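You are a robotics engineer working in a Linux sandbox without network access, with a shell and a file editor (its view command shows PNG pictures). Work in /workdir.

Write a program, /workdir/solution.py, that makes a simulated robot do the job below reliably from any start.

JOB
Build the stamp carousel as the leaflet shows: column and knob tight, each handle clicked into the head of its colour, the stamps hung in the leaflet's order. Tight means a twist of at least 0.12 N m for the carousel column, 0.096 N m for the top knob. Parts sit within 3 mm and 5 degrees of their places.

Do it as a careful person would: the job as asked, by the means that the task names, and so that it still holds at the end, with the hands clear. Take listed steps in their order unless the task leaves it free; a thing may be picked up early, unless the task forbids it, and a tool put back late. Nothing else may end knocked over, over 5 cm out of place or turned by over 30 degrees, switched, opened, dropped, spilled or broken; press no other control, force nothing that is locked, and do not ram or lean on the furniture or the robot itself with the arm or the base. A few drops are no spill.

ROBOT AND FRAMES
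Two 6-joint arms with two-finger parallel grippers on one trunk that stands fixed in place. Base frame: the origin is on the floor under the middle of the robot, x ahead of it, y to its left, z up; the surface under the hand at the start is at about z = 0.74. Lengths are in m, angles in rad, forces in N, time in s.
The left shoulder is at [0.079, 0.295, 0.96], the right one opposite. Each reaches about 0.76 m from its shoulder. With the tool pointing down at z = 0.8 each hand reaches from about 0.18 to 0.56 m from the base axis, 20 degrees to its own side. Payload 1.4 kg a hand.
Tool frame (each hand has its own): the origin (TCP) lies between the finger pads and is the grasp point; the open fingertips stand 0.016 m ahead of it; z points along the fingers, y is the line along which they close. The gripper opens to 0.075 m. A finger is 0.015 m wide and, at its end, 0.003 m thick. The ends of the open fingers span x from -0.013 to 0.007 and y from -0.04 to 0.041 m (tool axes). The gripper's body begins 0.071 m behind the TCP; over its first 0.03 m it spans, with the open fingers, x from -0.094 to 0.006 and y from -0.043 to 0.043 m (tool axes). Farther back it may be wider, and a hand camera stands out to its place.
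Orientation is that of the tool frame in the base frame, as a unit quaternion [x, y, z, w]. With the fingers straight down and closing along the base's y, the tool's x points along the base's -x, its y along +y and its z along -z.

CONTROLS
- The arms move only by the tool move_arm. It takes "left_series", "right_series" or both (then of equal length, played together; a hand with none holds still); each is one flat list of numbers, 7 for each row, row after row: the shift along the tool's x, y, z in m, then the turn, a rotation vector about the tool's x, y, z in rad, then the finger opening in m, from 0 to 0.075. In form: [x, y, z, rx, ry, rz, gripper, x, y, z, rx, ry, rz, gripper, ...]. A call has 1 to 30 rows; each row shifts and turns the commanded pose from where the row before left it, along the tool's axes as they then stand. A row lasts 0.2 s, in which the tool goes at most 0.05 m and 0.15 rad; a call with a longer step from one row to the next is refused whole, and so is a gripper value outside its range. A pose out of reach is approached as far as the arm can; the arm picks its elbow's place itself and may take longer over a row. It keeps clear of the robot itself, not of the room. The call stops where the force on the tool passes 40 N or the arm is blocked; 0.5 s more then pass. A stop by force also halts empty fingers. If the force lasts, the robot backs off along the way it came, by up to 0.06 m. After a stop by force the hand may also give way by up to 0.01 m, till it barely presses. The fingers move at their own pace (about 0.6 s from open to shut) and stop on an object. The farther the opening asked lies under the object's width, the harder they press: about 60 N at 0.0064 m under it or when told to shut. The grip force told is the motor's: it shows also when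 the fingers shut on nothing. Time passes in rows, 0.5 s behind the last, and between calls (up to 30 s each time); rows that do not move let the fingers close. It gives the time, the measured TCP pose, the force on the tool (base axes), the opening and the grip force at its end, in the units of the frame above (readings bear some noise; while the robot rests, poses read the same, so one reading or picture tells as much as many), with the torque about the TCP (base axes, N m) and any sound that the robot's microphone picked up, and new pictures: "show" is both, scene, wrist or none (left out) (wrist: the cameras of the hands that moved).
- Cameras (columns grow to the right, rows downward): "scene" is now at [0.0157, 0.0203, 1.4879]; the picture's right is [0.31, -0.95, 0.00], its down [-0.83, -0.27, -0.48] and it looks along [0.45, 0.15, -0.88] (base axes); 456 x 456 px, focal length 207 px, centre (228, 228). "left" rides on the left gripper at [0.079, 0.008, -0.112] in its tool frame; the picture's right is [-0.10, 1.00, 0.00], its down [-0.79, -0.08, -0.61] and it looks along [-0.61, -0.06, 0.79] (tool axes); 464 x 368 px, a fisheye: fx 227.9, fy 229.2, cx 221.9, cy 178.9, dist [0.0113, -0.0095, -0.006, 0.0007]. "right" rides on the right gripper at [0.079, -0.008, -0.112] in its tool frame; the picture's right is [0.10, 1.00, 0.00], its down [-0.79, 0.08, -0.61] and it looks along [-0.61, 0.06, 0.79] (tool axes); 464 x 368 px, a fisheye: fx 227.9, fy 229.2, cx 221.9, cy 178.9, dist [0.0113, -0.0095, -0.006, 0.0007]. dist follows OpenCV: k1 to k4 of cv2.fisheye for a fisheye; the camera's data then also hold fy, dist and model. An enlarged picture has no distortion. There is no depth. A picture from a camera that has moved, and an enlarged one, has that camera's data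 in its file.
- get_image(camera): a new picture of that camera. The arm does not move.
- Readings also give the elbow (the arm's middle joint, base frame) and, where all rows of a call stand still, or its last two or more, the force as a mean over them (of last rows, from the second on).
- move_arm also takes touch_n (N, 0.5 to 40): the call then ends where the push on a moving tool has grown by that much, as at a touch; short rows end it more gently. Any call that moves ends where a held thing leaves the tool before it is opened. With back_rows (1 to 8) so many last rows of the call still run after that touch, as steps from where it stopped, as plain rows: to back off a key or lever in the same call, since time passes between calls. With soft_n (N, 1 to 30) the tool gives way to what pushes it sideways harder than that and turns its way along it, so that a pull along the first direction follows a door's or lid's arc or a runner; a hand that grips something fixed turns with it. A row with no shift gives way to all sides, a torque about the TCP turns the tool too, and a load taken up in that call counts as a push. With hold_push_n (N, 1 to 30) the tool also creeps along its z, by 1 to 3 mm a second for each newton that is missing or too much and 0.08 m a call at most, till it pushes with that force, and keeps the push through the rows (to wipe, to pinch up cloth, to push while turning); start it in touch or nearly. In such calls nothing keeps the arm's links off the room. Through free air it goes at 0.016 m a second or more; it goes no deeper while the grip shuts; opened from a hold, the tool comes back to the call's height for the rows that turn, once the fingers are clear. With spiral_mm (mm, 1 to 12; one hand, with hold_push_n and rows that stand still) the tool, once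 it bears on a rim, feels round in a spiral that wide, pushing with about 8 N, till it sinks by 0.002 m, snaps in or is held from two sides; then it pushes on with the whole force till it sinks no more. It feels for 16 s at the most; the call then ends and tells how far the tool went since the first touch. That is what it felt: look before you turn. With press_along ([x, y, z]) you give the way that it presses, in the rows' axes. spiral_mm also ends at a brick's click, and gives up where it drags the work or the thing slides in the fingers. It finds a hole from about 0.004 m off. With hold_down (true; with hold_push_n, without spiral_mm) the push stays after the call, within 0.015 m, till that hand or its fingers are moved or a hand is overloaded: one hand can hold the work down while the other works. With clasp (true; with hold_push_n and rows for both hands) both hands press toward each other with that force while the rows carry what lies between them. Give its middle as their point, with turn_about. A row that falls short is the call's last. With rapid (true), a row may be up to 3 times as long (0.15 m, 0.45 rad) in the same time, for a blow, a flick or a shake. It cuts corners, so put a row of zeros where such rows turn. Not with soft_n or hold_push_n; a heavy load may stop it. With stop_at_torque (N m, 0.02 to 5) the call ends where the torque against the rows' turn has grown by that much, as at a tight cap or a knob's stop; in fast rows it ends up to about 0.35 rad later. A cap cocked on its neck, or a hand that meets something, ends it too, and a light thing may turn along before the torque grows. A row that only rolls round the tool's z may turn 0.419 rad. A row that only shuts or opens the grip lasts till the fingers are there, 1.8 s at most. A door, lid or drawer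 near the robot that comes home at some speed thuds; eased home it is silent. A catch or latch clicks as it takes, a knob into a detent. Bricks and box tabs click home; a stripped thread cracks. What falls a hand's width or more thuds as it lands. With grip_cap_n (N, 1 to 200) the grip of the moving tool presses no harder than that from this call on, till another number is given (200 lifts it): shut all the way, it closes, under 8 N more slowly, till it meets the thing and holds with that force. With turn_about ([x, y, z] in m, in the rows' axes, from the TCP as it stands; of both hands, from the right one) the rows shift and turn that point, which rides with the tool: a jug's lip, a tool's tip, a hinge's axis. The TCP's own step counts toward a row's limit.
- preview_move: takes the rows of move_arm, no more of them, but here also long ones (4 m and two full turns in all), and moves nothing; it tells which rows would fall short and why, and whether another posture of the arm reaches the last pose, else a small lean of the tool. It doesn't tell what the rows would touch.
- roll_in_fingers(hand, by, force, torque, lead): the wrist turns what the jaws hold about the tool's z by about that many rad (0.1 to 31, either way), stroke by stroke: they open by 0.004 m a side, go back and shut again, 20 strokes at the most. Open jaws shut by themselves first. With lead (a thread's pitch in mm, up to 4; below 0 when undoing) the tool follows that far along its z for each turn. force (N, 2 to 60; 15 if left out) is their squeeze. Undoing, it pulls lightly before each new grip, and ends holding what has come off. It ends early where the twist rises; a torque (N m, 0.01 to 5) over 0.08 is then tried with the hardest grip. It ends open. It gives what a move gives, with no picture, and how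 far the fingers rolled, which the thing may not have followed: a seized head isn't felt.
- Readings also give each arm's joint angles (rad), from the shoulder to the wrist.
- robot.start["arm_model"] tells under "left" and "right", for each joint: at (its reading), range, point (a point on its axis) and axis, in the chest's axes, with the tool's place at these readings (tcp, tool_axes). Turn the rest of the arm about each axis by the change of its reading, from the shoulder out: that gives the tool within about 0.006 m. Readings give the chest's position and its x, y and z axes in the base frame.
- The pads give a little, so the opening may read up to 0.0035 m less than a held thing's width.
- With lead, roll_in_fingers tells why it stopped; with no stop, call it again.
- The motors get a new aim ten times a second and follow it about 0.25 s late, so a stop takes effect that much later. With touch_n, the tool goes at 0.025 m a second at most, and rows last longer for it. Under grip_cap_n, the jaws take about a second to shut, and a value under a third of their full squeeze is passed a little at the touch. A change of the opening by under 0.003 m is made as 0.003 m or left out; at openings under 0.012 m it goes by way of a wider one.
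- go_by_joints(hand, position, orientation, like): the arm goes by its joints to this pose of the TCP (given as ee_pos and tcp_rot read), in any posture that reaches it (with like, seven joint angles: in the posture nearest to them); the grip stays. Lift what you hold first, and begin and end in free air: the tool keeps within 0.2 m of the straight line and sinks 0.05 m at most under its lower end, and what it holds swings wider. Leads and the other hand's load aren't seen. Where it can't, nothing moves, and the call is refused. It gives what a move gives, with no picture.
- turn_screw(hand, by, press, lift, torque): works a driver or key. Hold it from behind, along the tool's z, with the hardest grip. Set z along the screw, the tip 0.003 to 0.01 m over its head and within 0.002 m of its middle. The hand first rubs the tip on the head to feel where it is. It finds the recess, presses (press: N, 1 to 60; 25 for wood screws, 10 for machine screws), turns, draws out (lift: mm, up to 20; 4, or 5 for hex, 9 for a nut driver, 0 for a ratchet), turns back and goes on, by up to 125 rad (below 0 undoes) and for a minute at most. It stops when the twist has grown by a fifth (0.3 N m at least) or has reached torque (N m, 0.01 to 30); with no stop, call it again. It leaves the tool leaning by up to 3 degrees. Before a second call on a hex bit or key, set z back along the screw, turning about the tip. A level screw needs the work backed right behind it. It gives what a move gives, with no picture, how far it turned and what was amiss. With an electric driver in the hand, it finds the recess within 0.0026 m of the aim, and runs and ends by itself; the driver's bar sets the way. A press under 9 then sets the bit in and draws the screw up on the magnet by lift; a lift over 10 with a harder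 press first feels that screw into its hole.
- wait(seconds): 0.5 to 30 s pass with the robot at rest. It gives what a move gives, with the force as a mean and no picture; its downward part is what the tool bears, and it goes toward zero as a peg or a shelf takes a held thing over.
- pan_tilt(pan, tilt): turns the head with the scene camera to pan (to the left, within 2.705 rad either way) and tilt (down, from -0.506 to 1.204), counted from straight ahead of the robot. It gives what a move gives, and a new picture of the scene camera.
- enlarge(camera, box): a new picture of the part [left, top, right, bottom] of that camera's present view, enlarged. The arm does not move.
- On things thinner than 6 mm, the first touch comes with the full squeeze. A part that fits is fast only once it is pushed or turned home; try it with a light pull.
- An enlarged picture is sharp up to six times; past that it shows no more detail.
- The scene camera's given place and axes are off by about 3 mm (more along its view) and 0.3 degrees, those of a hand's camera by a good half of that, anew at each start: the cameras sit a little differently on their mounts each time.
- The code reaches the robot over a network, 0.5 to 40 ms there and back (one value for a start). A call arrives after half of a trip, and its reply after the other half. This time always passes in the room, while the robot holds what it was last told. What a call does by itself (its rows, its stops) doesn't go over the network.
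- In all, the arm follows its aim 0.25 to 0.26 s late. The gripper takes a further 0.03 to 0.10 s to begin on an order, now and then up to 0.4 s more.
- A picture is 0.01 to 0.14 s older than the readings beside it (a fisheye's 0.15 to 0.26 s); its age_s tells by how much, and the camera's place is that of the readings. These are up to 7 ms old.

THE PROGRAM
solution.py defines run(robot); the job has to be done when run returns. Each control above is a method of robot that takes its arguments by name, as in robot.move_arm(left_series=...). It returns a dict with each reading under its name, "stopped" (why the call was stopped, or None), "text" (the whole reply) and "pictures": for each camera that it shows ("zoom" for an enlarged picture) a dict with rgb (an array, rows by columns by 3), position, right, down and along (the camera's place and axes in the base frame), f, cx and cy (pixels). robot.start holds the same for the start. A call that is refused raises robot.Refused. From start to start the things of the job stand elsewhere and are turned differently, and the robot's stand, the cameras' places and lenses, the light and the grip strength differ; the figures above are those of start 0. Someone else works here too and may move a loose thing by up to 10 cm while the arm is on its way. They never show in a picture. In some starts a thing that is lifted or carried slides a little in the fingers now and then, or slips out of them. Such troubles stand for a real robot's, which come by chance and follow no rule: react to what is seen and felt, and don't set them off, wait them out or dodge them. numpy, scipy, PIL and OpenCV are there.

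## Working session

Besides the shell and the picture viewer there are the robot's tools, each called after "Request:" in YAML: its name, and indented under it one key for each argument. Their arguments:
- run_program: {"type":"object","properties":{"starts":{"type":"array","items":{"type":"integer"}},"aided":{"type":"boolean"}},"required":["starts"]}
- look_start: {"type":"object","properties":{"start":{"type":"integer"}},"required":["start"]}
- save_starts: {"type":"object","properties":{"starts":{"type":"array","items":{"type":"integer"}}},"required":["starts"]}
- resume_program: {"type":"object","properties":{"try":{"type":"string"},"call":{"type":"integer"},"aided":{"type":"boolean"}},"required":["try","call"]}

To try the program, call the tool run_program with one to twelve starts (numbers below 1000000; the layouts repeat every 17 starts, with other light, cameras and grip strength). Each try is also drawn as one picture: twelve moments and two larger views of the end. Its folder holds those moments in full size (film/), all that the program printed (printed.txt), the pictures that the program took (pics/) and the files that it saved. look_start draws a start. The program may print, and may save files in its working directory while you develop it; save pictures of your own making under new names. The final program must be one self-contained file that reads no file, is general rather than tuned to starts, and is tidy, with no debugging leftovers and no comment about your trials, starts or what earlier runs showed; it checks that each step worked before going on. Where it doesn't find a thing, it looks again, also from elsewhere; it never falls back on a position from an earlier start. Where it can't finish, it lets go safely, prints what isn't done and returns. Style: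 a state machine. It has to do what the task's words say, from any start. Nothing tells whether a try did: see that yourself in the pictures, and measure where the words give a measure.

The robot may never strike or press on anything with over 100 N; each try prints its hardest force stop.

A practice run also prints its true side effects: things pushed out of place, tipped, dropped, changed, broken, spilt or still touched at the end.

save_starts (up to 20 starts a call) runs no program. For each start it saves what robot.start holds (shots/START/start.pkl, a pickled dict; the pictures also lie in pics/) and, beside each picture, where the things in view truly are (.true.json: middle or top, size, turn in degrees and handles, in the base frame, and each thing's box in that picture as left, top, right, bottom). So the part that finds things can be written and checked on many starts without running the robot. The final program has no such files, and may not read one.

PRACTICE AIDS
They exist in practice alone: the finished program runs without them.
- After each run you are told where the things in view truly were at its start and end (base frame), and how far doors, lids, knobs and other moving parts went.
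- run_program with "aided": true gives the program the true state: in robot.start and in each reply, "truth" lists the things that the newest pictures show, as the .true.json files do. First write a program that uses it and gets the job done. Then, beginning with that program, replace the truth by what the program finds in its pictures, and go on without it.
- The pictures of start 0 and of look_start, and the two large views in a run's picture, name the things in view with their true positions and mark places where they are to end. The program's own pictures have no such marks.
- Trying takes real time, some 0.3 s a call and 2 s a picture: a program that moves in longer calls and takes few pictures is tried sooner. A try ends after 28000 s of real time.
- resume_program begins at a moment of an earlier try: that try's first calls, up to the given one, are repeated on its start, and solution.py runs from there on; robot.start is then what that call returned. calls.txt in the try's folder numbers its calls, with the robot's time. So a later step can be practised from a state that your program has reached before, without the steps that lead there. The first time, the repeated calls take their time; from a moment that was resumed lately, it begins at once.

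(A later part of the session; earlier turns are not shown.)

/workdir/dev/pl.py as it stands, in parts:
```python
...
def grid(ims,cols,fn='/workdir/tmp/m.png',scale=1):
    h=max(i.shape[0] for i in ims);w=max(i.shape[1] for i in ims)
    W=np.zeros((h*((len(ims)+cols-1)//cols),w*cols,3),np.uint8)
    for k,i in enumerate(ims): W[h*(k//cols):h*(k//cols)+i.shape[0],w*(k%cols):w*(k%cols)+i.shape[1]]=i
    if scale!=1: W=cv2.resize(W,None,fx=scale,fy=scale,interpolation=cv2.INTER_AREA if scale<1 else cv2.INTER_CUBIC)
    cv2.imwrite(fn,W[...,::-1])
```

```bash
cd /workdir; cat dev/src/10_geometry.py dev/src/20_vision.py
```

```text
import numpy as np
import cv2
from scipy.spatial.transform import Rotation as Rot

TABLE = 0.74
UP = np.array([0.0, 0.0, 1.0])


# ---------------------------------------------------------------- geometry

def norm(v):
    return np.linalg.norm(v, axis=-1)


def unit(v):
    v = np.asarray(v, float)
    return v / np.maximum(norm(v), 1e-12)[..., None]


def flat(v):
    return np.asarray(v, float) * [1, 1, 0]


def bearing(angle):
    return np.stack([np.cos(angle), np.sin(angle), 0 * np.asarray(angle, float)], -1)


def rot(v):
    return Rot.from_rotvec(v).as_matrix()


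def rotvec(R):
    return Rot.from_matrix(R).as_rotvec()


def pose(R=np.eye(3), p=(0, 0, 0)):
    R, p = np.asarray(R), np.asarray(p)
    T = np.zeros(np.broadcast_shapes(R.shape[:-2], p.shape[:-1]) + (4, 4))
    T[..., :3, :3], T[..., :3, 3], T[..., 3, 3] = R, p, 1
    return T


def inv(T):
    R = np.swapaxes(T[..., :3, :3], -1, -2)
    return pose(R, -(R @ T[..., :3, 3:])[..., 0])


def carry(T, P):
    return np.asarray(P) @ T[:3, :3].T + T[:3, 3]


def shifted(T, by):
    return pose(p=by) @ T


def moved(T, twist, about):
    """T after a shift (twist[:3]) and a turn (twist[3:]) about a point."""
    R = rot(twist[3:])
    return pose(R, about + twist[:3] - R @ about) @ T


def turned(T, turn, about):
    return moved(T, np.r_[0, 0, 0, turn], about)


def swing(a, b):
    """The least turn that takes direction a to direction b."""
    axis = np.cross(a, b)
    return unit(axis) * np.arctan2(norm(axis), a @ b)


def slant(T):
    return np.arccos(np.clip(T[2, 2], -1, 1))


def slide(A, B, about=(0, 0, 0), step=0.01):
    """Poses from A to B, with a point (in their own frame) on a straight line."""
    turn = rotvec(B[:3, :3] @ A[:3, :3].T)
    p, q = carry(A, about), carry(B, about)
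    count = int(max(norm(q - p) / step, norm(turn) / (8 * step))) + 1
    return np.array([moved(A, np.r_[q - p, turn] * t, p) for t in np.arange(1, count + 1) / count])


# ---------------------------------------------------------------- kinematics

SHOULDER = {'left': np.array([0.06, 0.3, 0.96]), 'right': np.array([0.06, -0.3, 0.96])}
UPPER, FORE, FORE_BEND = 0.264, np.hypot(0.245, 0.06), np.arctan2(0.06, 0.245)
WRIST, HAND = 0.074, np.array([0.044, 0.0, 0.1663])
LOWEST = np.array([-2.5, -1.536, 0.42, -1.536, -1.536, -2.059])
HIGHEST = np.array([2.5, 2.059, 3.054, 1.536, 1.536, 2.059])


def chain(side, a):
    """Tool pose, and a point and the axis of each joint, for joint angles of shape (..., 6)."""
    a = np.asarray(a, float)
    out, across = bearing(a[..., 0]), bearing(a[..., 0] + np.pi / 2)
    a2, a3, a4, a5, a6 = (a[..., j, None] for j in range(1, 6))

    def ray(angle):
        return np.sin(angle) * out + np.cos(angle) * UP

    shoulder = SHOULDER[side] + 0.02 * out
    elbow = shoulder + UPPER * ray(a2)
    wrist = elbow + FORE * ray(a2 + a3 - FORE_BEND)
    u, k = ray(a2 + a3 + a4), ray(a2 + a3 + a4 - np.pi / 2)
    centre = wrist + WRIST * u
    z = np.cos(a5) * u + np.sin(a5) * across
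    x = -np.cos(a6) * k - np.sin(a6) * (np.cos(a5) * across - np.sin(a5) * u)
    R = np.stack([x, np.cross(z, x), z], -1)
    points = np.stack([SHOULDER[side] + 0 * out, shoulder, elbow, wrist, centre, centre], -2)
    return pose(R, centre + R @ HAND), points, np.stack([UP + 0 * out, across, across, across, k, -z], -2)


def jacobian(side, a, point=None):
    T, points, axes = chain(side, a)
    return np.vstack([np.cross(axes, (T[:3, 3] if point is None else point) - points).T, axes.T])


def inverse_chain(side, T):
    """Elbow-up joint angles for tool poses of shape (..., 4, 4); NaN where out of reach."""
    x, z = T[..., :3, 0], T[..., :3, 2]
    d = T[..., :3, 3] - T[..., :3, :3] @ HAND - SHOULDER[side]
    a1 = np.arctan2(d[..., 1], d[..., 0])
    out, across = bearing(a1), bearing(a1 + np.pi / 2)
    a5 = np.arcsin(np.clip((z * across).sum(-1), -1, 1))
    pitch = np.arctan2((z * out).sum(-1), z[..., 2]) % (2 * np.pi)
    s, c = np.sin(pitch), np.cos(pitch)
    r, h = (d * out).sum(-1) - 0.02 - WRIST * s, d[..., 2] - WRIST * c
    cosine = (r * r + h * h - UPPER ** 2 - FORE ** 2) / (2 * UPPER * FORE)
    bend = np.arccos(np.where(np.abs(cosine) <= 1, cosine, np.nan))
    a2 = np.arctan2(r, h) - np.arctan2(FORE * np.sin(bend), UPPER + FORE * cosine)
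    xo, xa, xu = (x * out).sum(-1), (x * across).sum(-1), x[..., 2]
    a6 = np.arctan2(np.sin(a5) * (s * xo + c * xu) - np.cos(a5) * xa, c * xo - s * xu)
    return np.stack([a1, a2, bend + FORE_BEND, pitch - a2 - bend - FORE_BEND, a5, a6], -1)


def gravity_load(side, a):
    """Rough torque of the arm's own weight at each joint."""
    T, p, axes = chain(side, a)
    centres = np.array([(p[1] + p[2]) / 2, (p[2] + p[3]) / 2, (p[3] + p[4]) / 2, p[4], carry(T, [-0.04, 0, -0.08])])
    beyond = np.array([1.3, 1.0, 0.45, 0.35, 0.7]) * 9.81 * (np.arange(1, 6) >= np.arange(6)[:, None])
    return (np.cross(beyond @ centres - beyond.sum(1)[:, None] * p, -UP) * axes).sum(1)


def read_joints(side, reply):
    """Motor angles, sharpened by the finer readings of the tool and the elbow."""
    s, q = (1 if side == 'right' else -1), reply[side + '_joint angles']
    q = np.array([s * q[0], q[1], q[3], q[4], s * (np.pi / 2 - q[5]), -s * q[6]])
    T, points, axes = chain(side, q)
    J, elbow = jacobian(side, q), np.zeros((3, 6))
    elbow[:, :2] = np.cross(axes[:2], points[2] - points[:2]).T
    turn = rotvec(Rot.from_quat(reply[side + '_tcp_rot']).as_matrix() @ T[:3, :3].T)
    A = np.vstack([7 * J[:3], J[3:], 7 * elbow, np.eye(6)])
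    b = np.r_[7 * (reply[side + '_ee_pos'] - T[:3, 3]), turn, 7 * (reply[side + '_elbow'] - points[2]), np.zeros(6)]
    return q + np.linalg.lstsq(A, b, rcond=None)[0]


def camera_mount(side):
    s = 1 if side == 'left' else -1
    right, along = unit([-0.0975 * s, 0.9952, 0]), np.array([-0.6094, -0.0597 * s, 0.7906])
    along = unit(along - right * (right @ along))
    return pose(np.column_stack([right, np.cross(along, right), along]), [0.079, 0.0077 * s, -0.1127])


def tool_axes(heading, lean=0.0):
    """Tool pointing down, its camera on the side away from the heading, its tip leaning to the heading."""
    heading, lean = np.broadcast_arrays(np.asarray(heading, float), np.asarray(lean, float))
    y = bearing(heading + np.pi / 2)
    z = np.sin(lean)[..., None] * bearing(heading) - np.cos(lean)[..., None] * UP
    return np.stack([np.cross(y, z), y, z], -1)


# Slices through a finger: z, x of its front and back edge, y of its inner and outer face.
FINGER = np.array([(16, 4, -6, 0, 2.5), (5, 5, -12, 0, 4.5), (-10, 5, -21, 0, 8), (-33, 6, -49, 1, 19),
                   (-50, 6, -84, 2, 27), (-62, 6, -97, 2, 29)]) / 1000


def hand_blocks(opening):
    """The hand as convex blocks of corner points, in the tool frame."""
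    blocks = [np.array([(x, y, z) for x in (0.006, -0.097) for y in (-0.055, 0.055) for z in (-0.06, -0.085)])]
    for s in (1, -1):
        rings = [[(x, s * (opening / 2 + y), z) for x in (x0, x1) for y in (y0, y1)] for z, x0, x1, y0, y1 in FINGER]
        blocks += [np.array(a + b) for a, b in zip(rings, rings[1:])]
    return blocks


# ---------------------------------------------------------------- seeing

class Shape:
    """A solid of revolution about z, from its outline in mm, bottom to top."""

    def __init__(self, outline, rims=()):
        self.outline = np.array(outline, float) / 1000
        self.rims = np.array(rims, float).reshape(-1, 3) / [1000, 1000, 1]
        self.length, self.radius = self.outline[-1, 1], self.outline[:, 0].max()
        step = np.diff(self.outline, axis=0)
        self.normals = np.c_[step[:, 1], -step[:, 0]] / np.linalg.norm(step, axis=1)[:, None]
        self.levels = self.outline[:, 1] + np.arange(len(self.outline)) * 1e-9

    def radius_at(self, z):
        return np.interp(z, self.levels, self.outline[:, 0], left=-1, right=-1)

    def inside(self, P, margin=0.0):
        return np.hypot(P[..., 0], P[..., 1]) < self.radius_at(P[..., 2]) + margin

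    def hides(self, P, eye, margin=0.0):
        """Whether the solid lies between the eye and each point (own frame)."""
        way = eye - P
        way /= np.linalg.norm(way, axis=1)[:, None]
        size = np.hypot(self.radius, self.length / 2)
        nearest = np.einsum('ij,ij->i', [0, 0, self.length / 2] - P, way)
        lo, hi = np.maximum(nearest - size, 0.0008), nearest + size
        t = lo[:, None] + (hi - lo)[:, None] * np.linspace(0, 1, 48) ** 1.5
        return self.inside(P[:, None] + t[..., None] * way[:, None], margin).any(1) & (hi > lo)

    def edges(self, eye, step):
        """Points and tangents of the edges seen from the eye, and the outline place of each."""
        P, D, tag = [], [], []
        er, ea = np.hypot(eye[0], eye[1]), np.arctan2(eye[1], eye[0])

        def circle(r):
            return ea + np.linspace(0, 2 * np.pi, int(np.clip(2 * np.pi * r / step, 12, 140)), endpoint=False)

        def add(r, z, a, tangent, where):
            P.append(np.c_[r * np.cos(a), r * np.sin(a), z + 0 * a])
            D.append(np.c_[-np.sin(a), np.cos(a), 0 * a] if tangent is None else
                     np.c_[tangent[0] * np.cos(a), tangent[0] * np.sin(a), tangent[1] + 0 * a])
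            tag.append(where + 0 * a)

        for i, (r, z) in enumerate(self.outline[1:-1], 1):
            n0, n1 = self.normals[i - 1], self.normals[i]
            a = circle(r)
            f0, f1 = (n[0] * (er * np.cos(a - ea) - r) + n[1] * (eye[2] - z) > 0 for n in (n0, n1))
            if n0[0] * n1[1] - n0[1] * n1[0] > 0:
                add(r, z, a[(f0 | f1) if n0 @ n1 < 0.35 else (f0 != f1)], None, i)
        for i, n in enumerate(self.normals):
            (r0, z0), (r1, z1) = self.outline[i:i + 2]
            c = (r0 - n[1] * (eye[2] - z0) / n[0]) / max(er, 1e-9) if n[0] > 0.05 else 2
            count = int(np.hypot(r1 - r0, z1 - z0) / step)
            if abs(c) < 1 and count:
                t = (np.arange(count) + 0.5) / count
                for side in (1, -1):
                    add(r0 + t * (r1 - r0), z0 + t * (z1 - z0), ea + side * np.arccos(c) + 0 * t, (-n[1], n[0]), i + t)
        for k, (r, z, facing) in enumerate(self.rims):
            if (eye[2] - z) * facing > 0:
                add(r, z, circle(r), None, -1 - k)
        P, D, tag = np.vstack(P), np.vstack(D), np.concatenate(tag)
        seen = ~self.hides(P, eye, -0.0001)
        return P[seen], D[seen], tag[seen]


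HEAD = Shape([(0, 0), (14, 0), (14, 2), (15, 2), (15, 24), (0, 24)], [(4.5, 24, 1)])
HANDLE = Shape([(0, 0), (2.6, 0), (3.9, 1.4), (3.9, 10), (9, 10), (9, 14), (4.8, 14), (4.8, 39), (10.5, 39), (13.1, 45), (13.1, 56), (10, 60.5), (0, 64)])
COLUMN = Shape([(0, 0), (15, 0), (15, 14), (9, 20), (9, 95), (5, 95), (5, 129), (4.2, 130), (3, 130), (3, 141), (2.2, 142), (0, 142)], [(4.5, 0, -1)])
KNOB = Shape([(0, 0), (9.5, 0), (9.5, 14), (14, 14), (15, 15.5), (15, 25), (14.3, 27), (12.5, 28), (0, 28)])
COLLAR = Shape([(0, 0), (12, 0), (12, 10.5), (0, 10.5)], [(5.5, 10.5, 1), (5.5, 0, -1)])
FOOT = Shape([(0, 0), (56, 0), (56, 11), (55, 12.5), (53, 13.3), (14, 22), (4, 22), (4, 33), (3, 34), (0, 34)])
WHEEL = Shape([(0, 0), (80, 0), (80, 4), (14, 4), (14, 24), (0, 24)], [(5.5, 24, 1)])


class View:
    """A picture with its camera; T is the camera's pose (x right, y down, z along)."""

    def __init__(self, picture, T=None):
        self.rgb = picture['rgb']
        axes = np.column_stack([picture['right'], picture['down'], picture['along']])
        self.told = pose(Rot.from_matrix(axes).as_matrix(), picture['position'])
        self.T = self.told if T is None else T
        self.f = np.array([picture['f'], picture.get('fy', picture['f'])])
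        self.c = np.array([picture['cx'], picture['cy']]) - 0.5
        self.dist = picture['dist'] if picture.get('model') == 'fisheye' else None
        self.size = np.array(self.rgb.shape[1::-1])
        light = np.log(cv2.GaussianBlur(self.rgb.astype(np.float32), (0, 0), 0.8) + 25)
        self.tones = light @ np.float32([[0.58, 1.1, 0.6], [0.58, -1.1, 0.6], [0.58, 0, -1.2]])
        self.blind = np.zeros(self.rgb.shape[:2], bool)

    def project(self, P):
        d = (np.asarray(P) - self.T[:3, 3]) @ self.T[:3, :3]
        if self.dist is None:
            return self.c + self.f * d[..., :2] / np.maximum(d[..., 2:], 1e-4)
        r = np.linalg.norm(d[..., :2], axis=-1, keepdims=True) + 1e-12
        t = np.arctan2(r, d[..., 2:])
        return self.c + self.f * d[..., :2] / r * t * np.polyval([*self.dist[::-1], 1], np.minimum(t, 1.5) ** 2)

    def ray(self, uv):
        m = (np.asarray(uv, float) - self.c) / self.f
        if self.dist is None:
            d = np.concatenate([m, np.ones_like(m[..., :1])], -1)
        else:
            t = r = np.linalg.norm(m, axis=-1, keepdims=True) + 1e-12
            for _ in range(5):
                t = r / np.polyval([*self.dist[::-1], 1], t * t)
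            d = np.concatenate([m / r * np.sin(t), np.cos(t)], -1)
        return d / np.linalg.norm(d, axis=-1, keepdims=True) @ self.T[:3, :3].T

    def at_height(self, uv, z):
        d = self.ray(uv)
        return self.T[:3, 3] + d * ((z - self.T[2, 3]) / d[..., 2:])

    def shows(self, uv, border=2):
        ok = np.all((uv >= border) & (uv < self.size - 1 - border), axis=-1)
        ij = np.clip(np.nan_to_num(uv), 0, self.size - 1).round().astype(int)
        return ok & ~self.blind[ij[..., 1], ij[..., 0]]

    def mask_hand(self, tool, opening):
        mask = np.zeros(self.rgb.shape[:2], np.uint8)
        for block in hand_blocks(opening):
            points = np.concatenate([(block[:, None] * t + block * (1 - t)).reshape(-1, 3) for t in (0.5, 0.25)])
            uv = np.clip(self.project(carry(tool, points)), -5000, 5000).round().astype(np.int32)
            cv2.fillConvexPoly(mask, cv2.convexHull(uv), 1)
        if self.dist is not None:
            mask[int(self.c[1] + 0.45 * self.f[1]):] = 1
        self.blind |= cv2.dilate(mask, np.ones((3, 3), np.uint8), iterations=int(1.5 + 0.008 * self.f[0])) > 0

    def sample(self, uv):
        uv = uv.astype(np.float32)
        return cv2.remap(self.tones, uv[..., 0], uv[..., 1], cv2.INTER_LINEAR, borderMode=cv2.BORDER_REPLICATE)


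def contour(view, shape, T, others=(), spacing=4.0):
    """The shape's visible edge points in space, their pixels and their normals in the picture."""
    eye = carry(inv(T), view.T[:3, 3])
    P, D, tag = shape.edges(eye, spacing * np.linalg.norm(eye) / view.f[0])
    P, D = carry(T, P), D @ T[:3, :3].T
    uv = view.project(P)
    along = view.project(P + 1e-4 * D) - uv
    keep = view.shows(uv)
    for other, To in others:
        if keep.any():
            keep &= ~other.hides(carry(inv(To), P), carry(inv(To), view.T[:3, 3]), 0.0005)
    normal = np.c_[along[:, 1], -along[:, 0]] / (np.linalg.norm(along, axis=1)[:, None] + 1e-12)
    return P[keep], uv[keep], normal[keep], tag[keep]


def find_edges(view, uv, normal, reach):
    """How far along its normal each point lies from the best edge, and that edge's strength."""
    s = np.arange(-reach - 2, reach + 2.01, 0.5)
    line = uv[:, None] + s[None, :, None] * normal[:, None]
    aside = np.c_[normal[:, 1], -normal[:, 0]][:, None]
    tones = sum(view.sample(line + k * aside) for k in (-1.2, 0, 1.2)) / 3
    slope = np.linalg.norm(tones[:, 4:] - tones[:, :-4], axis=2) / 2
    s = s[2:-2]
    slope *= view.shows(line[:, 2:-2], 1)
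    mid = slope[:, 1:-1]
    peak = (mid >= slope[:, :-2]) & (mid > slope[:, 2:])
    merit = peak * np.sqrt(mid) * np.exp(-0.5 * (s[1:-1] / (0.8 * reach)) ** 2)
    k, rows = merit.argmax(1) + 1, np.arange(len(uv))
    a, b, c = slope[rows, k - 1], slope[rows, k], slope[rows, k + 1]
    return s[k] + 0.25 * np.clip((c - a) / np.maximum(2 * b - a - c, 1e-9), -1, 1), b * (merit.max(1) > 0)


def edge_rows(view, P, uv, normal, about, reach):
    """Weighted least-squares rows that tie a twist of the points to the edges found."""
    offset, strength = find_edges(view, uv, normal, reach)
    g = np.stack([np.einsum('ij,ij->i', view.project(P + 1e-5 * e) - uv, normal) / 1e-5 for e in np.eye(3)], 1)
    return np.c_[g, np.cross(P - about, g)], offset, np.clip((strength - 0.008) / 0.04, 0, 1)


def solve_robust(J, offset, weight, info, pull, scale):
    x = np.zeros(J.shape[1])
    for k in range(5):
        w = weight / (1 + ((offset - J @ x) / (scale * (2.5, 1.5, 1, 1, 1)[k])) ** 2) ** 2 / (3 * scale) ** 2
        H = J.T @ (w[:, None] * J)
        x = np.linalg.solve(H + info, J.T @ (w * offset) + info @ pull)
    return x, H


def fit(views, items, about, sigma, others=(), reaches=(8, 5, 3, 2), frame=np.eye(3)):
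    """The rigid motion, with spread sigma about a point, that lays the items' edges on the pictures'."""
    M = np.eye(4)
    B = np.kron(np.eye(2), frame)
    info = B @ np.diag(1 / np.square(sigma)) @ B.T
    support, H = 0.0, np.zeros((6, 6))
    for reach in reaches:
        rows = []
        centre = carry(M, about)
        for view in views:
            for shape, T in items:
                near = list(others) + [(s, M @ t) for s, t in items if t is not T and np.linalg.norm(t[:3, 3] - T[:3, 3]) < 0.06 + s.length + s.radius + shape.radius]
                P, uv, normal, _ = contour(view, shape, M @ T, near)
                if len(P):
                    rows.append(edge_rows(view, P, uv, normal, centre, reach))
        if not rows:
            break
        J, offset, weight = (np.concatenate(x) for x in zip(*rows))
        x, H = solve_robust(J, offset, weight, info, -np.r_[centre - about, rotvec(M[:3, :3])], max(0.6, reach / 4))
        M = moved(M, x, centre)
        support = np.mean((weight > 0.15) & (np.abs(offset - J @ x) < 1.2))
    return M, support, H


def best_shift(view, uv, normal, reach, stride=2):
    """The shift in pixels at which the points' normals best match the picture's edges, and how well."""
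    if not hasattr(view, 'slopes'):
        soft = cv2.GaussianBlur(view.tones, (0, 0), 0.7)
        gx, gy = cv2.Sobel(soft, -1, 1, 0) / 8, cv2.Sobel(soft, -1, 0, 1) / 8
        xx, xy, yy = (gx * gx).sum(2), (gx * gy).sum(2), (gy * gy).sum(2)
        angle, size = 0.5 * np.arctan2(2 * xy, xx - yy), np.sqrt(xx + yy)
        size = size / (size + 0.03) * ~view.blind
        view.slopes = np.stack([cv2.GaussianBlur((size * np.cos(2 * (angle - k * np.pi / 12)).clip(-0.2, 1) ** 3).astype(np.float32), (0, 0), 1.3) for k in range(12)])
    pad = int(reach) + 1
    maps = np.pad(view.slopes, ((0, 0), (pad, pad), (pad, pad)))
    total = 0
    for (u, v), k in zip(uv.round().astype(int), np.round(np.arctan2(normal[:, 1], normal[:, 0]) / np.pi * 12).astype(int) % 12):
        total = total + maps[k, v:v + 2 * pad + 1:stride, u:u + 2 * pad + 1:stride]
    v, u = np.unravel_index(np.argmax(total), total.shape)
    return np.array([u, v]) * stride - pad, total[v, u] / len(uv)
```

```bash
cd /workdir; cat dev/src/30_arm.py solution.py dev/build.py dev/pl.py mont.py
```

```text
# ---------------------------------------------------------------- one arm

class Setback(Exception):
    """A step did not go as meant; the job looks round and takes it up again."""


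class Calibration:
    """How the true arm differs from its readings, learnt from sightings by the hand camera."""

    OFFSET, BASE, MOUNT, PLAY, SAG, FLOP = (slice(6 * k, 6 * k + 6) for k in range(6))
    USUAL = np.r_[np.zeros(18), -3.4, -1.8, -0.3, -0.8, -1.9, -1.7, 0, 0, 0, 3, 2, 0, 0, 0, 0, 2, 1.5, 0] / 1000
    SPREAD = np.r_[30, 40, 40, 60, 60, 60, 20, 20, 20, 25, 25, 25, 1.5, 1.5, 1.5, 3, 3, 3,
                   1, 1, 0.7, 1, 1, 1, 0.1, 1.5, 2, 5, 5, 3, 0.1, 0.1, 0.1, 2, 2, 3] / 1000

    def __init__(self, side):
        self.side, self.sightings = side, []
        self.use(self.USUAL.copy())

    def use(self, x):
        self.x = x
        self.base = moved(np.eye(4), x[self.BASE], SHOULDER[self.side])
        self.mount = camera_mount(self.side) @ moved(np.eye(4), x[self.MOUNT], np.zeros(3))

    def error(self, load, flank):
        x = self.x
        return x[self.OFFSET] + x[self.PLAY] * flank + x[self.SAG] * load + x[self.FLOP] * np.tanh(load / 0.1)

    def learn(self, q, flank, camera, info):
        floor = np.diag(np.repeat([0.0004, 0.0015], 3) ** 2)
        info = np.linalg.inv(np.linalg.inv(info + np.eye(6)) + floor)
        self.sightings.append((q, flank, gravity_load(self.side, q), camera, info))
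        for _ in range(4):
            H = np.diag(self.SPREAD ** -2.0)
            b = H @ (self.USUAL - self.x)
            for q, flank, load, camera, info in self.sightings:
                a = q + self.error(load, flank)
                own = chain(self.side, a)[0] @ self.mount
                T = self.base @ own
                Jq = np.kron(np.eye(2), self.base[:3, :3]) @ jacobian(self.side, a, own[:3, 3])
                Jb = np.eye(6)
                Jb[:3, 3:] = np.cross(np.eye(3), T[:3, 3] - SHOULDER[self.side]).T
                J = np.hstack([Jq, Jb, np.kron(np.eye(2), T[:3, :3]), Jq * flank, Jq * load, Jq * np.tanh(load / 0.1)])
                miss = np.r_[camera[:3, 3] - T[:3, 3], rotvec(camera[:3, :3] @ T[:3, :3].T)]
                W = info / (1 + miss @ info @ miss / 30)
                H, b = H + J.T @ W @ J, b + J.T @ W @ miss
            self.use(self.x + np.linalg.solve(H, b))


class Arm:
    """Moves one arm in true joint angles, making up for its friction, play and calibration."""

    PLAY = np.array([3.4, 2.0, 1.0, 1.5, 2.0, 1.7]) / 1000

    def __init__(self, robot, side):
        self.robot, self.side, self.cal = robot, side, Calibration(side)
        self.lead = np.array([[8, 18, 12, 9, 10, 12], [-8, -25, -14, -13, -10, -12]]) / 1000
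        self.flank, self.held = np.zeros(6), None
        self.q = self.aim = read_joints(side, robot.start)
        self.take_readings(robot.start)
        self.grip = min(self.opening, 0.075)
        self.lens = robot.start['pictures'][side]

    def take_readings(self, reply):
        self.advance(read_joints(self.side, reply))
        self.opening, self.reply = reply[self.side + '_opening'], reply
        self.force = np.array(reply.get(self.side + '_mean force', reply[self.side + '_wrist_force']))

    def advance(self, q):
        self.flank = np.clip(self.flank + (q - self.q) / self.PLAY, -1, 1)
        self.q = q

    @property
    def a(self):
        return self.q + self.cal.error(gravity_load(self.side, self.q), self.flank)

    @property
    def T(self):
        return self.pose_at(self.a)

    @property
    def camera(self):
        return self.T @ self.cal.mount

    def pose_at(self, a):
        return self.cal.base @ chain(self.side, a)[0]

    def joints_for(self, T, spare=0.05):
        a = inverse_chain(self.side, inv(self.cal.base) @ T)
        q = a - self.cal.x[Calibration.OFFSET]
        return np.where(np.all((q > LOWEST + spare) & (q < HIGHEST - spare), -1)[..., None], a, np.nan)

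    def send(self, aims, grips, **options):
        """Command the motors through these angles, splitting steps too long for a row."""
        rows, now = [], self.aim
        for aim, grip in zip(aims, grips):
            aim = np.clip(aim, LOWEST - [0, 0, 0.08, 0, 0, 0] + 0.004, HIGHEST - 0.004)
            for count in range(1, 40):
                T = chain(self.side, np.linspace(now, aim, count + 1))[0]
                steps = inv(T[:-1]) @ T[1:]
                shift, turn = steps[:, :3, 3], rotvec(steps[:, :3, :3])
                if norm(shift).max() < 0.048 and norm(turn).max() < (0.43 if options.get('rapid') else 0.145):
                    break
            rows += list(np.c_[shift, turn, [grip] * count])
            now = aim
        self.aim, self.grip = now, grips[-1]
        for first in range(0, len(rows), 30):
            series = [float(v) for v in np.ravel(rows[first:first + 30])]
            reply = self.robot.move_arm(**{self.side + '_series': series}, **options)
            if reply['stopped']:
                self.take_readings(reply)
                self.reset_aim()
                raise Setback('the %s arm stopped: %s' % (self.side, reply['stopped']))
        return reply

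    def reset_aim(self):
        """Set the commanded pose to where the arm is."""
        T = chain(self.side, self.q)[0]
        self.aim = self.q
        self.take_readings(self.robot.go_by_joints(hand=self.side, position=T[:3, 3].tolist(),
                                                   orientation=Rot.from_matrix(T[:3, :3]).as_quat().tolist()))

    def follow(self, path, grip=None, bias=None, dwell=1, relax=True, **options):
        """Lead each motor past its friction along true joint angles; bias adds to the aims (a push)."""
        aims, lead = [], self.aim - self.q
        way, travel = np.zeros(6), np.zeros(6)
        rest = self.lead.mean(0)
        for a in path:
            load = gravity_load(self.side, a)
            gap = a - self.q - self.cal.error(load, self.flank)
            step = np.where(np.abs(gap) > 0.0007, np.sign(gap), 0)
            q = np.where(step != 0, a - self.cal.error(load, step), self.q)
            lead = np.where(step > 0, self.lead[0], np.where(step < 0, self.lead[1], np.where(way != 0, lead, rest)))
            travel = np.where(step * way < 0, 0, travel) + np.abs(q - self.q)
            way = np.where(step != 0, step, way)
            self.advance(q)
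            aims.append(q + lead)
        push = 0 if bias is None else np.asarray(bias)
        aims = list(np.array(aims) + push)
        aims += [aims[-1]] * dwell + [self.q + rest] * (relax and bias is None)
        meant = self.q
        self.take_readings(self.send(aims, [self.grip if grip is None else grip] * len(aims), **options))
        return meant - self.q, way * (travel > 0.004)

    def move(self, path, grip=None, **options):
        """Follow a path through free air, and learn the friction from what it falls short by."""
        short, way = self.follow(path, grip, **options)
        change = 0.4 * np.clip(short, -0.008, 0.008)
        self.lead = self.lead + [change * (way > 0), change * (way < 0)]
        self.lead = np.array([np.clip(self.lead[0], 0.003, 0.045), np.clip(self.lead[1], -0.05, -0.003)])
        return short

    def settle(self, T, about=(0, 0, 0), within=0.0005, tries=5):
        """Bring a point of the tool to its place in T by small steps of as few joints as will do."""
        for _ in range(tries):
            now = self.T
            miss = np.r_[carry(T, about) - carry(now, about), rotvec(T[:3, :3] @ now[:3, :3].T)]
            if norm(miss[:3] * [1, 1, 0.6]) < within and norm(miss[3:]) < 0.02:
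                return True
            a = self.a
            scale = np.array([1, 1, 0.6, 0.04, 0.04, 0.02])
            J = scale[:, None] * (np.kron(np.eye(2), self.cal.base[:3, :3]) @
                                  jacobian(self.side, a, carry(chain(self.side, a)[0], about)))
            best = None
            for used in (np.arange(1, 64)[:, None] >> np.arange(6)) & 1:
                step = np.linalg.lstsq(J * used, scale * miss, rcond=None)[0] * used
                cost = np.sum((J @ step - scale * miss) ** 2) + np.sum((J * used * 0.001) ** 2)
                if best is None or cost < best[0]:
                    best = cost, step
            self.move([a + best[1]])
        return norm((carry(T, about) - carry(self.T, about)) * [1, 1, 0.6]) < within

    def paced(self, corners, step=0.035, turn=0.12):
        """Joint angles for each row through the corners, easing in and out."""
        corners = np.array([self.a, *corners])
        fine = np.concatenate([corners[:1]] + [np.linspace(a, b, 9)[1:] for a, b in zip(corners, corners[1:])])
        T = chain(self.side, fine)[0]
        steps = inv(T[:-1]) @ T[1:]
        time = np.r_[0, np.cumsum(np.maximum(norm(steps[:, :3, 3]) / step, norm(rotvec(steps[:, :3, :3])) / turn) + 1e-9)]
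        t = np.linspace(0, 1, int(time[-1] * 1.2) + 3)[1:]
        t = time[-1] * (t - 0.2 * np.sin(2 * np.pi * t) / (2 * np.pi))
        return np.stack([np.interp(t, time, fine[:, j]) for j in range(6)], 1)

    def set_grip(self, opening, cap=None):
        options = {} if cap is None else {'grip_cap_n': cap}
        self.take_readings(self.send([self.aim] * 2, [opening] * 2, **options))


import sys; sys.path.insert(0,'/workdir/dev')
from lib import *
import pickle,time
np.set_printoptions(precision=1,suppress=True,linewidth=170)
def run(robot):
    arms={h:Arm(robot,h) for h in ('left','right')};log=[]
    def keep(r,cam,tag,arm=None):
        p=dict(r['pictures'][cam]);p.update(tag=tag,truth=r.get('truth'))
        if arm: p.update(q=arm.q,flank=arm.flank,hand=arm.side,open=arm.opening)
        log.append(p);return p
    try:
        for h,s in (('left',1),('right',-1)):
            arms[h].move(arms[h].paced([[.55*s,-.1,1.75,1.35,0,0]]))
        r=robot.pan_tilt(pan=0.15,tilt=0.95);v=View(keep(r,'scene','wide'))
        def zoom(P,half,tag):
            uv=v.project(np.array(P)+half*np.array([[1,1,0],[1,-1,0],[-1,1,0],[-1,-1,0]]));c=(uv.min(0)+uv.max(0))/2;w=np.ptp(uv,axis=0).max()/2
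            keep(robot.enlarge(camera='scene',box=[float(x) for x in (*(c-w),*(c+w))]),'zoom',tag)
        for X in (0.33,0.62):
            for Y in (-.28,-.02,.24,.5): zoom([X,Y,.75],.15,'map')
        zoom([.7,.15,.85],.3,'leaflet')
        for h,s in (('left',1),('right',-1)):
            A=arms[h]
            for x,y,z,hd,lean,side in ((.36,.3,.9,0,0,0),(.36,.15,.87,1.0,0,.3),(.4,.02,.9,-1.1,.1,-.2),(.33,.12,.88,-.3,-.25,.45),(.42,.12,.89,0,.75,0),(.44,.25,.88,.5,.5,-.4),(.38,.2,.86,-1.3,.4,0),(.3,.2,.88,1.4,.35,0)):
                P=np.array([x,y*s,z]);d=P-SHOULDER[h];b=np.arctan2(d[1],d[0])
                a=A.joints_for(pose(rot(side*s*bearing(b))@tool_axes(b+hd*s,lean),P))
                if np.isnan(a).any(): print('no',h,x,y);continue
                sh=A.move(A.paced([a]));keep(robot.get_image(camera=h),h,'cal',A)
                if robot.start['head pan, tilt'][0]==-0.051: print(h,sh*1000,(A.T[:3,3]-P)*1000)
            if robot.start['head pan, tilt'][0]==-0.051:
                rng=np.random.default_rng(0)
                for k in range(14):
                    T=pose(tool_axes(-.4*s,.5*(k%2)),np.array([.42,.12*s,.86])+rng.uniform(-.02,.02,3))
                    A.move(A.paced([A.joints_for(T)]));e=[norm(A.T[:3,3]-T[:3,3])]
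                    for i in range(5):
                        if A.settle(T,within=.0004,tries=1) and i: e.append(norm(A.T[:3,3]-T[:3,3]));break
                        e.append(norm(A.T[:3,3]-T[:3,3]))
                    print(np.array(e)*1000, round(norm(rotvec(A.T[:3,:3]@T[:3,:3].T))*1000))
                print(A.lead*1000)
            A.move(A.paced([[.55*s,-.1,1.75,1.35,0,0]]))
    finally: pickle.dump(log,open('log.pkl','wb'))
import glob,sys
s=''.join(open(f).read().rstrip('\n')+'\n\n\n' for f in sorted(glob.glob('/workdir/dev/src/*.py'))).rstrip('\n')+'\n'
open('/workdir/dev/lib.py','w').write(s)
if len(sys.argv)>1: open('/workdir/solution.py','w').write(s)
"""tiny plotting helper"""
import numpy as np, cv2
COL=[(255,0,0),(0,150,0),(0,0,255),(200,0,200),(0,160,160),(0,0,0),(255,128,0)]
def panel(series,w=440,h=280,title='',dots=True,line=True):
    im=np.full((h,w,3),255,np.uint8)
    X=np.concatenate([np.asarray(s[0],float) for s in series]);Y=np.concatenate([np.asarray(s[1],float) for s in series])
    x0,x1,y0,y1=X.min(),X.max()+1e-12,Y.min(),Y.max()+1e-12
    f=lambda x,y:(int(50+(x-x0)/(x1-x0)*(w-60)),int(h-20-(y-y0)/(y1-y0)*(h-40)))
    for t in np.linspace(y0,y1,5):
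        cv2.line(im,f(x0,t),f(x1,t),(225,225,225));cv2.putText(im,'%.3g'%t,(0,f(x0,t)[1]+4),0,.35,(0,0,0))
    for t in np.linspace(x0,x1,5): cv2.putText(im,'%.3g'%t,(f(t,y0)[0]-15,h-5),0,.35,(0,0,0))
    if y0<0<y1: cv2.line(im,f(x0,0),f(x1,0),(150,150,150))
    for k,(x,y) in enumerate(series):
        P=[f(a,b) for a,b in zip(x,y)]
        if line: cv2.polylines(im,[np.array(P)],False,COL[k%7],1,16)
        if dots:
            for p in P: cv2.circle(im,p,2,COL[k%7],-1)
    cv2.putText(im,title,(60,13),0,.45,(0,0,0))
    return im
def grid(ims,cols,fn='/workdir/tmp/m.png',scale=1):
    h=max(i.shape[0] for i in ims);w=max(i.shape[1] for i in ims)
    W=np.zeros((h*((len(ims)+cols-1)//cols),w*cols,3),np.uint8)
    for k,i in enumerate(ims): W[h*(k//cols):h*(k//cols)+i.shape[0],w*(k%cols):w*(k%cols)+i.shape[1]]=i
    if scale!=1: W=cv2.resize(W,None,fx=scale,fy=scale,interpolation=cv2.INTER_AREA if scale<1 else cv2.INTER_CUBIC)
    cv2.imwrite(fn,W[...,::-1])
#!/usr/bin/env python3
"""mont.py cols scale files... -> tmp/m.png"""
import sys
from PIL import Image, ImageDraw
cols=int(sys.argv[1]); sc=float(sys.argv[2]); fs=sys.argv[3:]
ims=[Image.open(f).convert('RGB') for f in fs]
ims=[i.resize((int(i.width*sc),int(i.height*sc)),Image.LANCZOS) for i in ims]
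w=max(i.width for i in ims);h=max(i.height for i in ims)
W=Image.new('RGB',(w*cols,h*((len(ims)+cols-1)//cols)))
d=ImageDraw.Draw(W)
for k,i in enumerate(ims):
    W.paste(i,(w*(k%cols),h*(k//cols))); d.text((w*(k%cols)+2,h*(k//cols)+2),fs[k].split('/')[-1][:-4],fill=(255,255,0))
W.save('/workdir/tmp/m.png')
```

```bash
cd /workdir; cat > dev/ds.py <<'E'
import pickle,glob
def load(s):
    f=[g for g in glob.glob('/workdir/runs/01[012]_start%d/log.pkl'%s)][0]
    return pickle.load(open(f,'rb'))
E
cd dev; python3 -c "
from ds import *; from pl import *
L=load(5)
grid([p['rgb'] for p in L if p['tag'] in('wide','map','leaflet')],4,scale=.85)
for t in L[0]['truth']: print(t)
"
```

```text
{'name': 'carousel foot', 'centre': [0.43, 0.06, 0.757], 'size': [0.112, 0.112, 0.034], 'yaw': -90.0, 'tilt': 0, 'foot_top_z': [0.74, 0.774]}
{'name': 'stamp wheel', 'centre': [0.499, 0.358, 0.752], 'size': [0.159, 0.16, 0.024], 'yaw': 92.0, 'tilt': 0, 'foot_top_z': [0.74, 0.764]}
{'name': 'brass collar', 'centre': [0.489, -0.031, 0.745], 'size': [0.024, 0.024, 0.011], 'yaw': 43.0, 'tilt': 0, 'foot_top_z': [0.74, 0.751]}
{'name': 'stamp head', 'centre': [0.275, -0.259, 0.752], 'size': [0.03, 0.03, 0.024], 'yaw': 141.0, 'tilt': 0, 'foot_top_z': [0.74, 0.764]}
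{'name': 'stamp head', 'centre': [0.398, -0.137, 0.752], 'size': [0.03, 0.03, 0.024], 'yaw': 76.0, 'tilt': 0, 'foot_top_z': [0.74, 0.764]}
{'name': 'stamp head', 'centre': [0.341, 0.028, 0.752], 'size': [0.03, 0.03, 0.024], 'yaw': -116.0, 'tilt': 0, 'foot_top_z': [0.74, 0.764]}
{'name': 'stamp head', 'centre': [0.394, -0.283, 0.752], 'size': [0.03, 0.03, 0.024], 'yaw': 13.0, 'tilt': 0, 'foot_top_z': [0.74, 0.764]}
{'name': 'stamp head', 'centre': [0.399, -0.048, 0.752], 'size': [0.03, 0.03, 0.024], 'yaw': 156.0, 'tilt': 0, 'foot_top_z': [0.74, 0.764]}
{'name': 'stamp head', 'centre': [0.34, -0.17, 0.752], 'size': [0.03, 0.03, 0.024], 'yaw': -71.0, 'tilt': 0, 'foot_top_z': [0.74, 0.764]}
{'name': 'carousel column', 'centre': [0.34, 0.243, 0.751], 'size': [0.03, 0.03, 0.142], 'yaw': -170.0, 'tilt': 94, 'foot_top_z': [0.728, 0.773]}
{'name': 'top knob', 'centre': [0.535, 0.038, 0.754], 'size': [0.03, 0.03, 0.028], 'yaw': 142.0, 'tilt': 0, 'foot_top_z': [0.74, 0.768]}
{'name': 'stamp handle', 'centre': [0.273, 0.115, 0.752], 'size': [0.027, 0.027, 0.064], 'yaw': 165.0, 'tilt': 83, 'foot_top_z': [0.732, 0.771]}
{'name': 'stamp handle', 'centre': [0.55, 0.181, 0.752], 'size': [0.027, 0.027, 0.064], 'yaw': -38.0, 'tilt': 83, 'foot_top_z': [0.734, 0.769]}
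{'name': 'stamp handle', 'centre': [0.471, 0.206, 0.752], 'size': [0.027, 0.027, 0.064], 'yaw': -86.0, 'tilt': 83, 'foot_top_z': [0.734, 0.769]}
{'name': 'stamp handle', 'centre': [0.55, -0.039, 0.752], 'size': [0.027, 0.027, 0.064], 'yaw': 176.0, 'tilt': 83, 'foot_top_z': [0.734, 0.769]}
{'name': 'stamp handle', 'centre': [0.702, -0.242, 0.752], 'size': [0.027, 0.027, 0.064], 'yaw': 119.0, 'tilt': 83, 'foot_top_z': [0.734, 0.769]}
```

View /workdir/tmp/m.png

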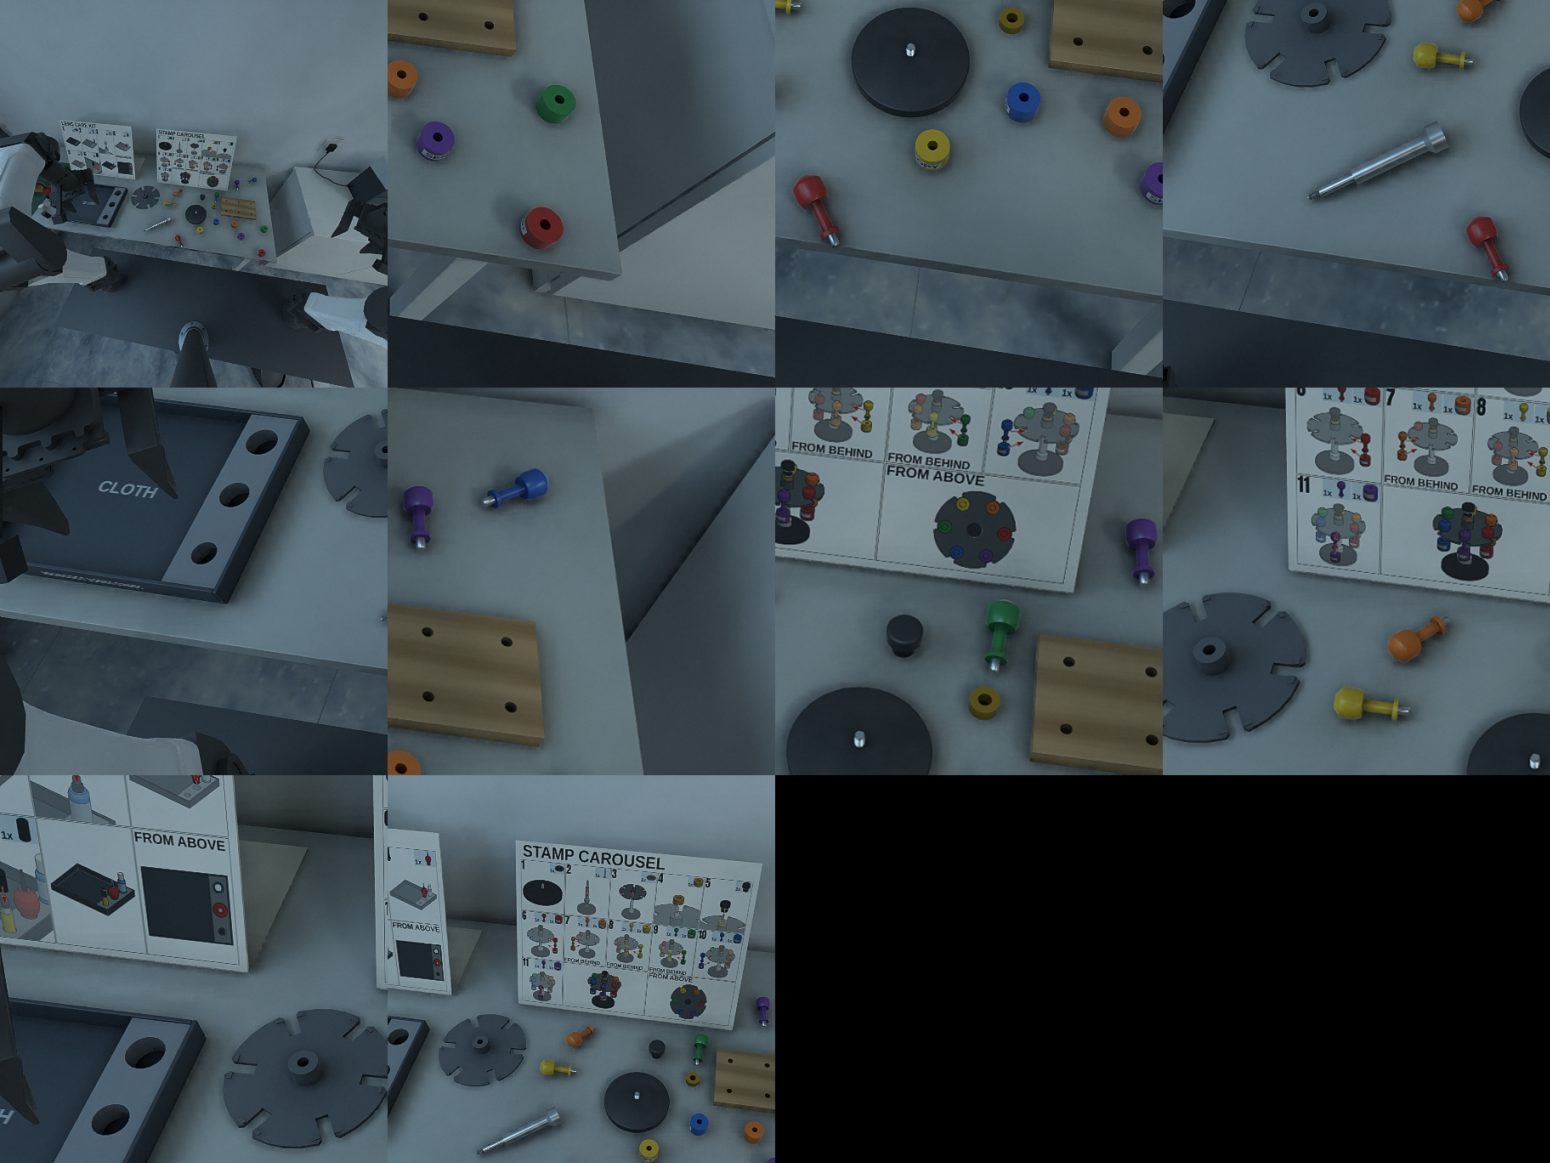

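```bash
cd /workdir/dev; python3 -c "
from ds import *; from pl import *
ims=[]
for s in range(17):
    L=load(s); p=[p for p in L if p['tag']=='leaflet'][0]; im=p['rgb'].copy(); im=np.clip(im*(150/np.percentile(im,80)),0,255).astype(np.uint8); cv2.putText(im,str(s),(5,20),0,.7,(255,255,0),2); ims.append(im[:330])
grid(ims,4,scale=1)
"
```

```text
(no output)
```

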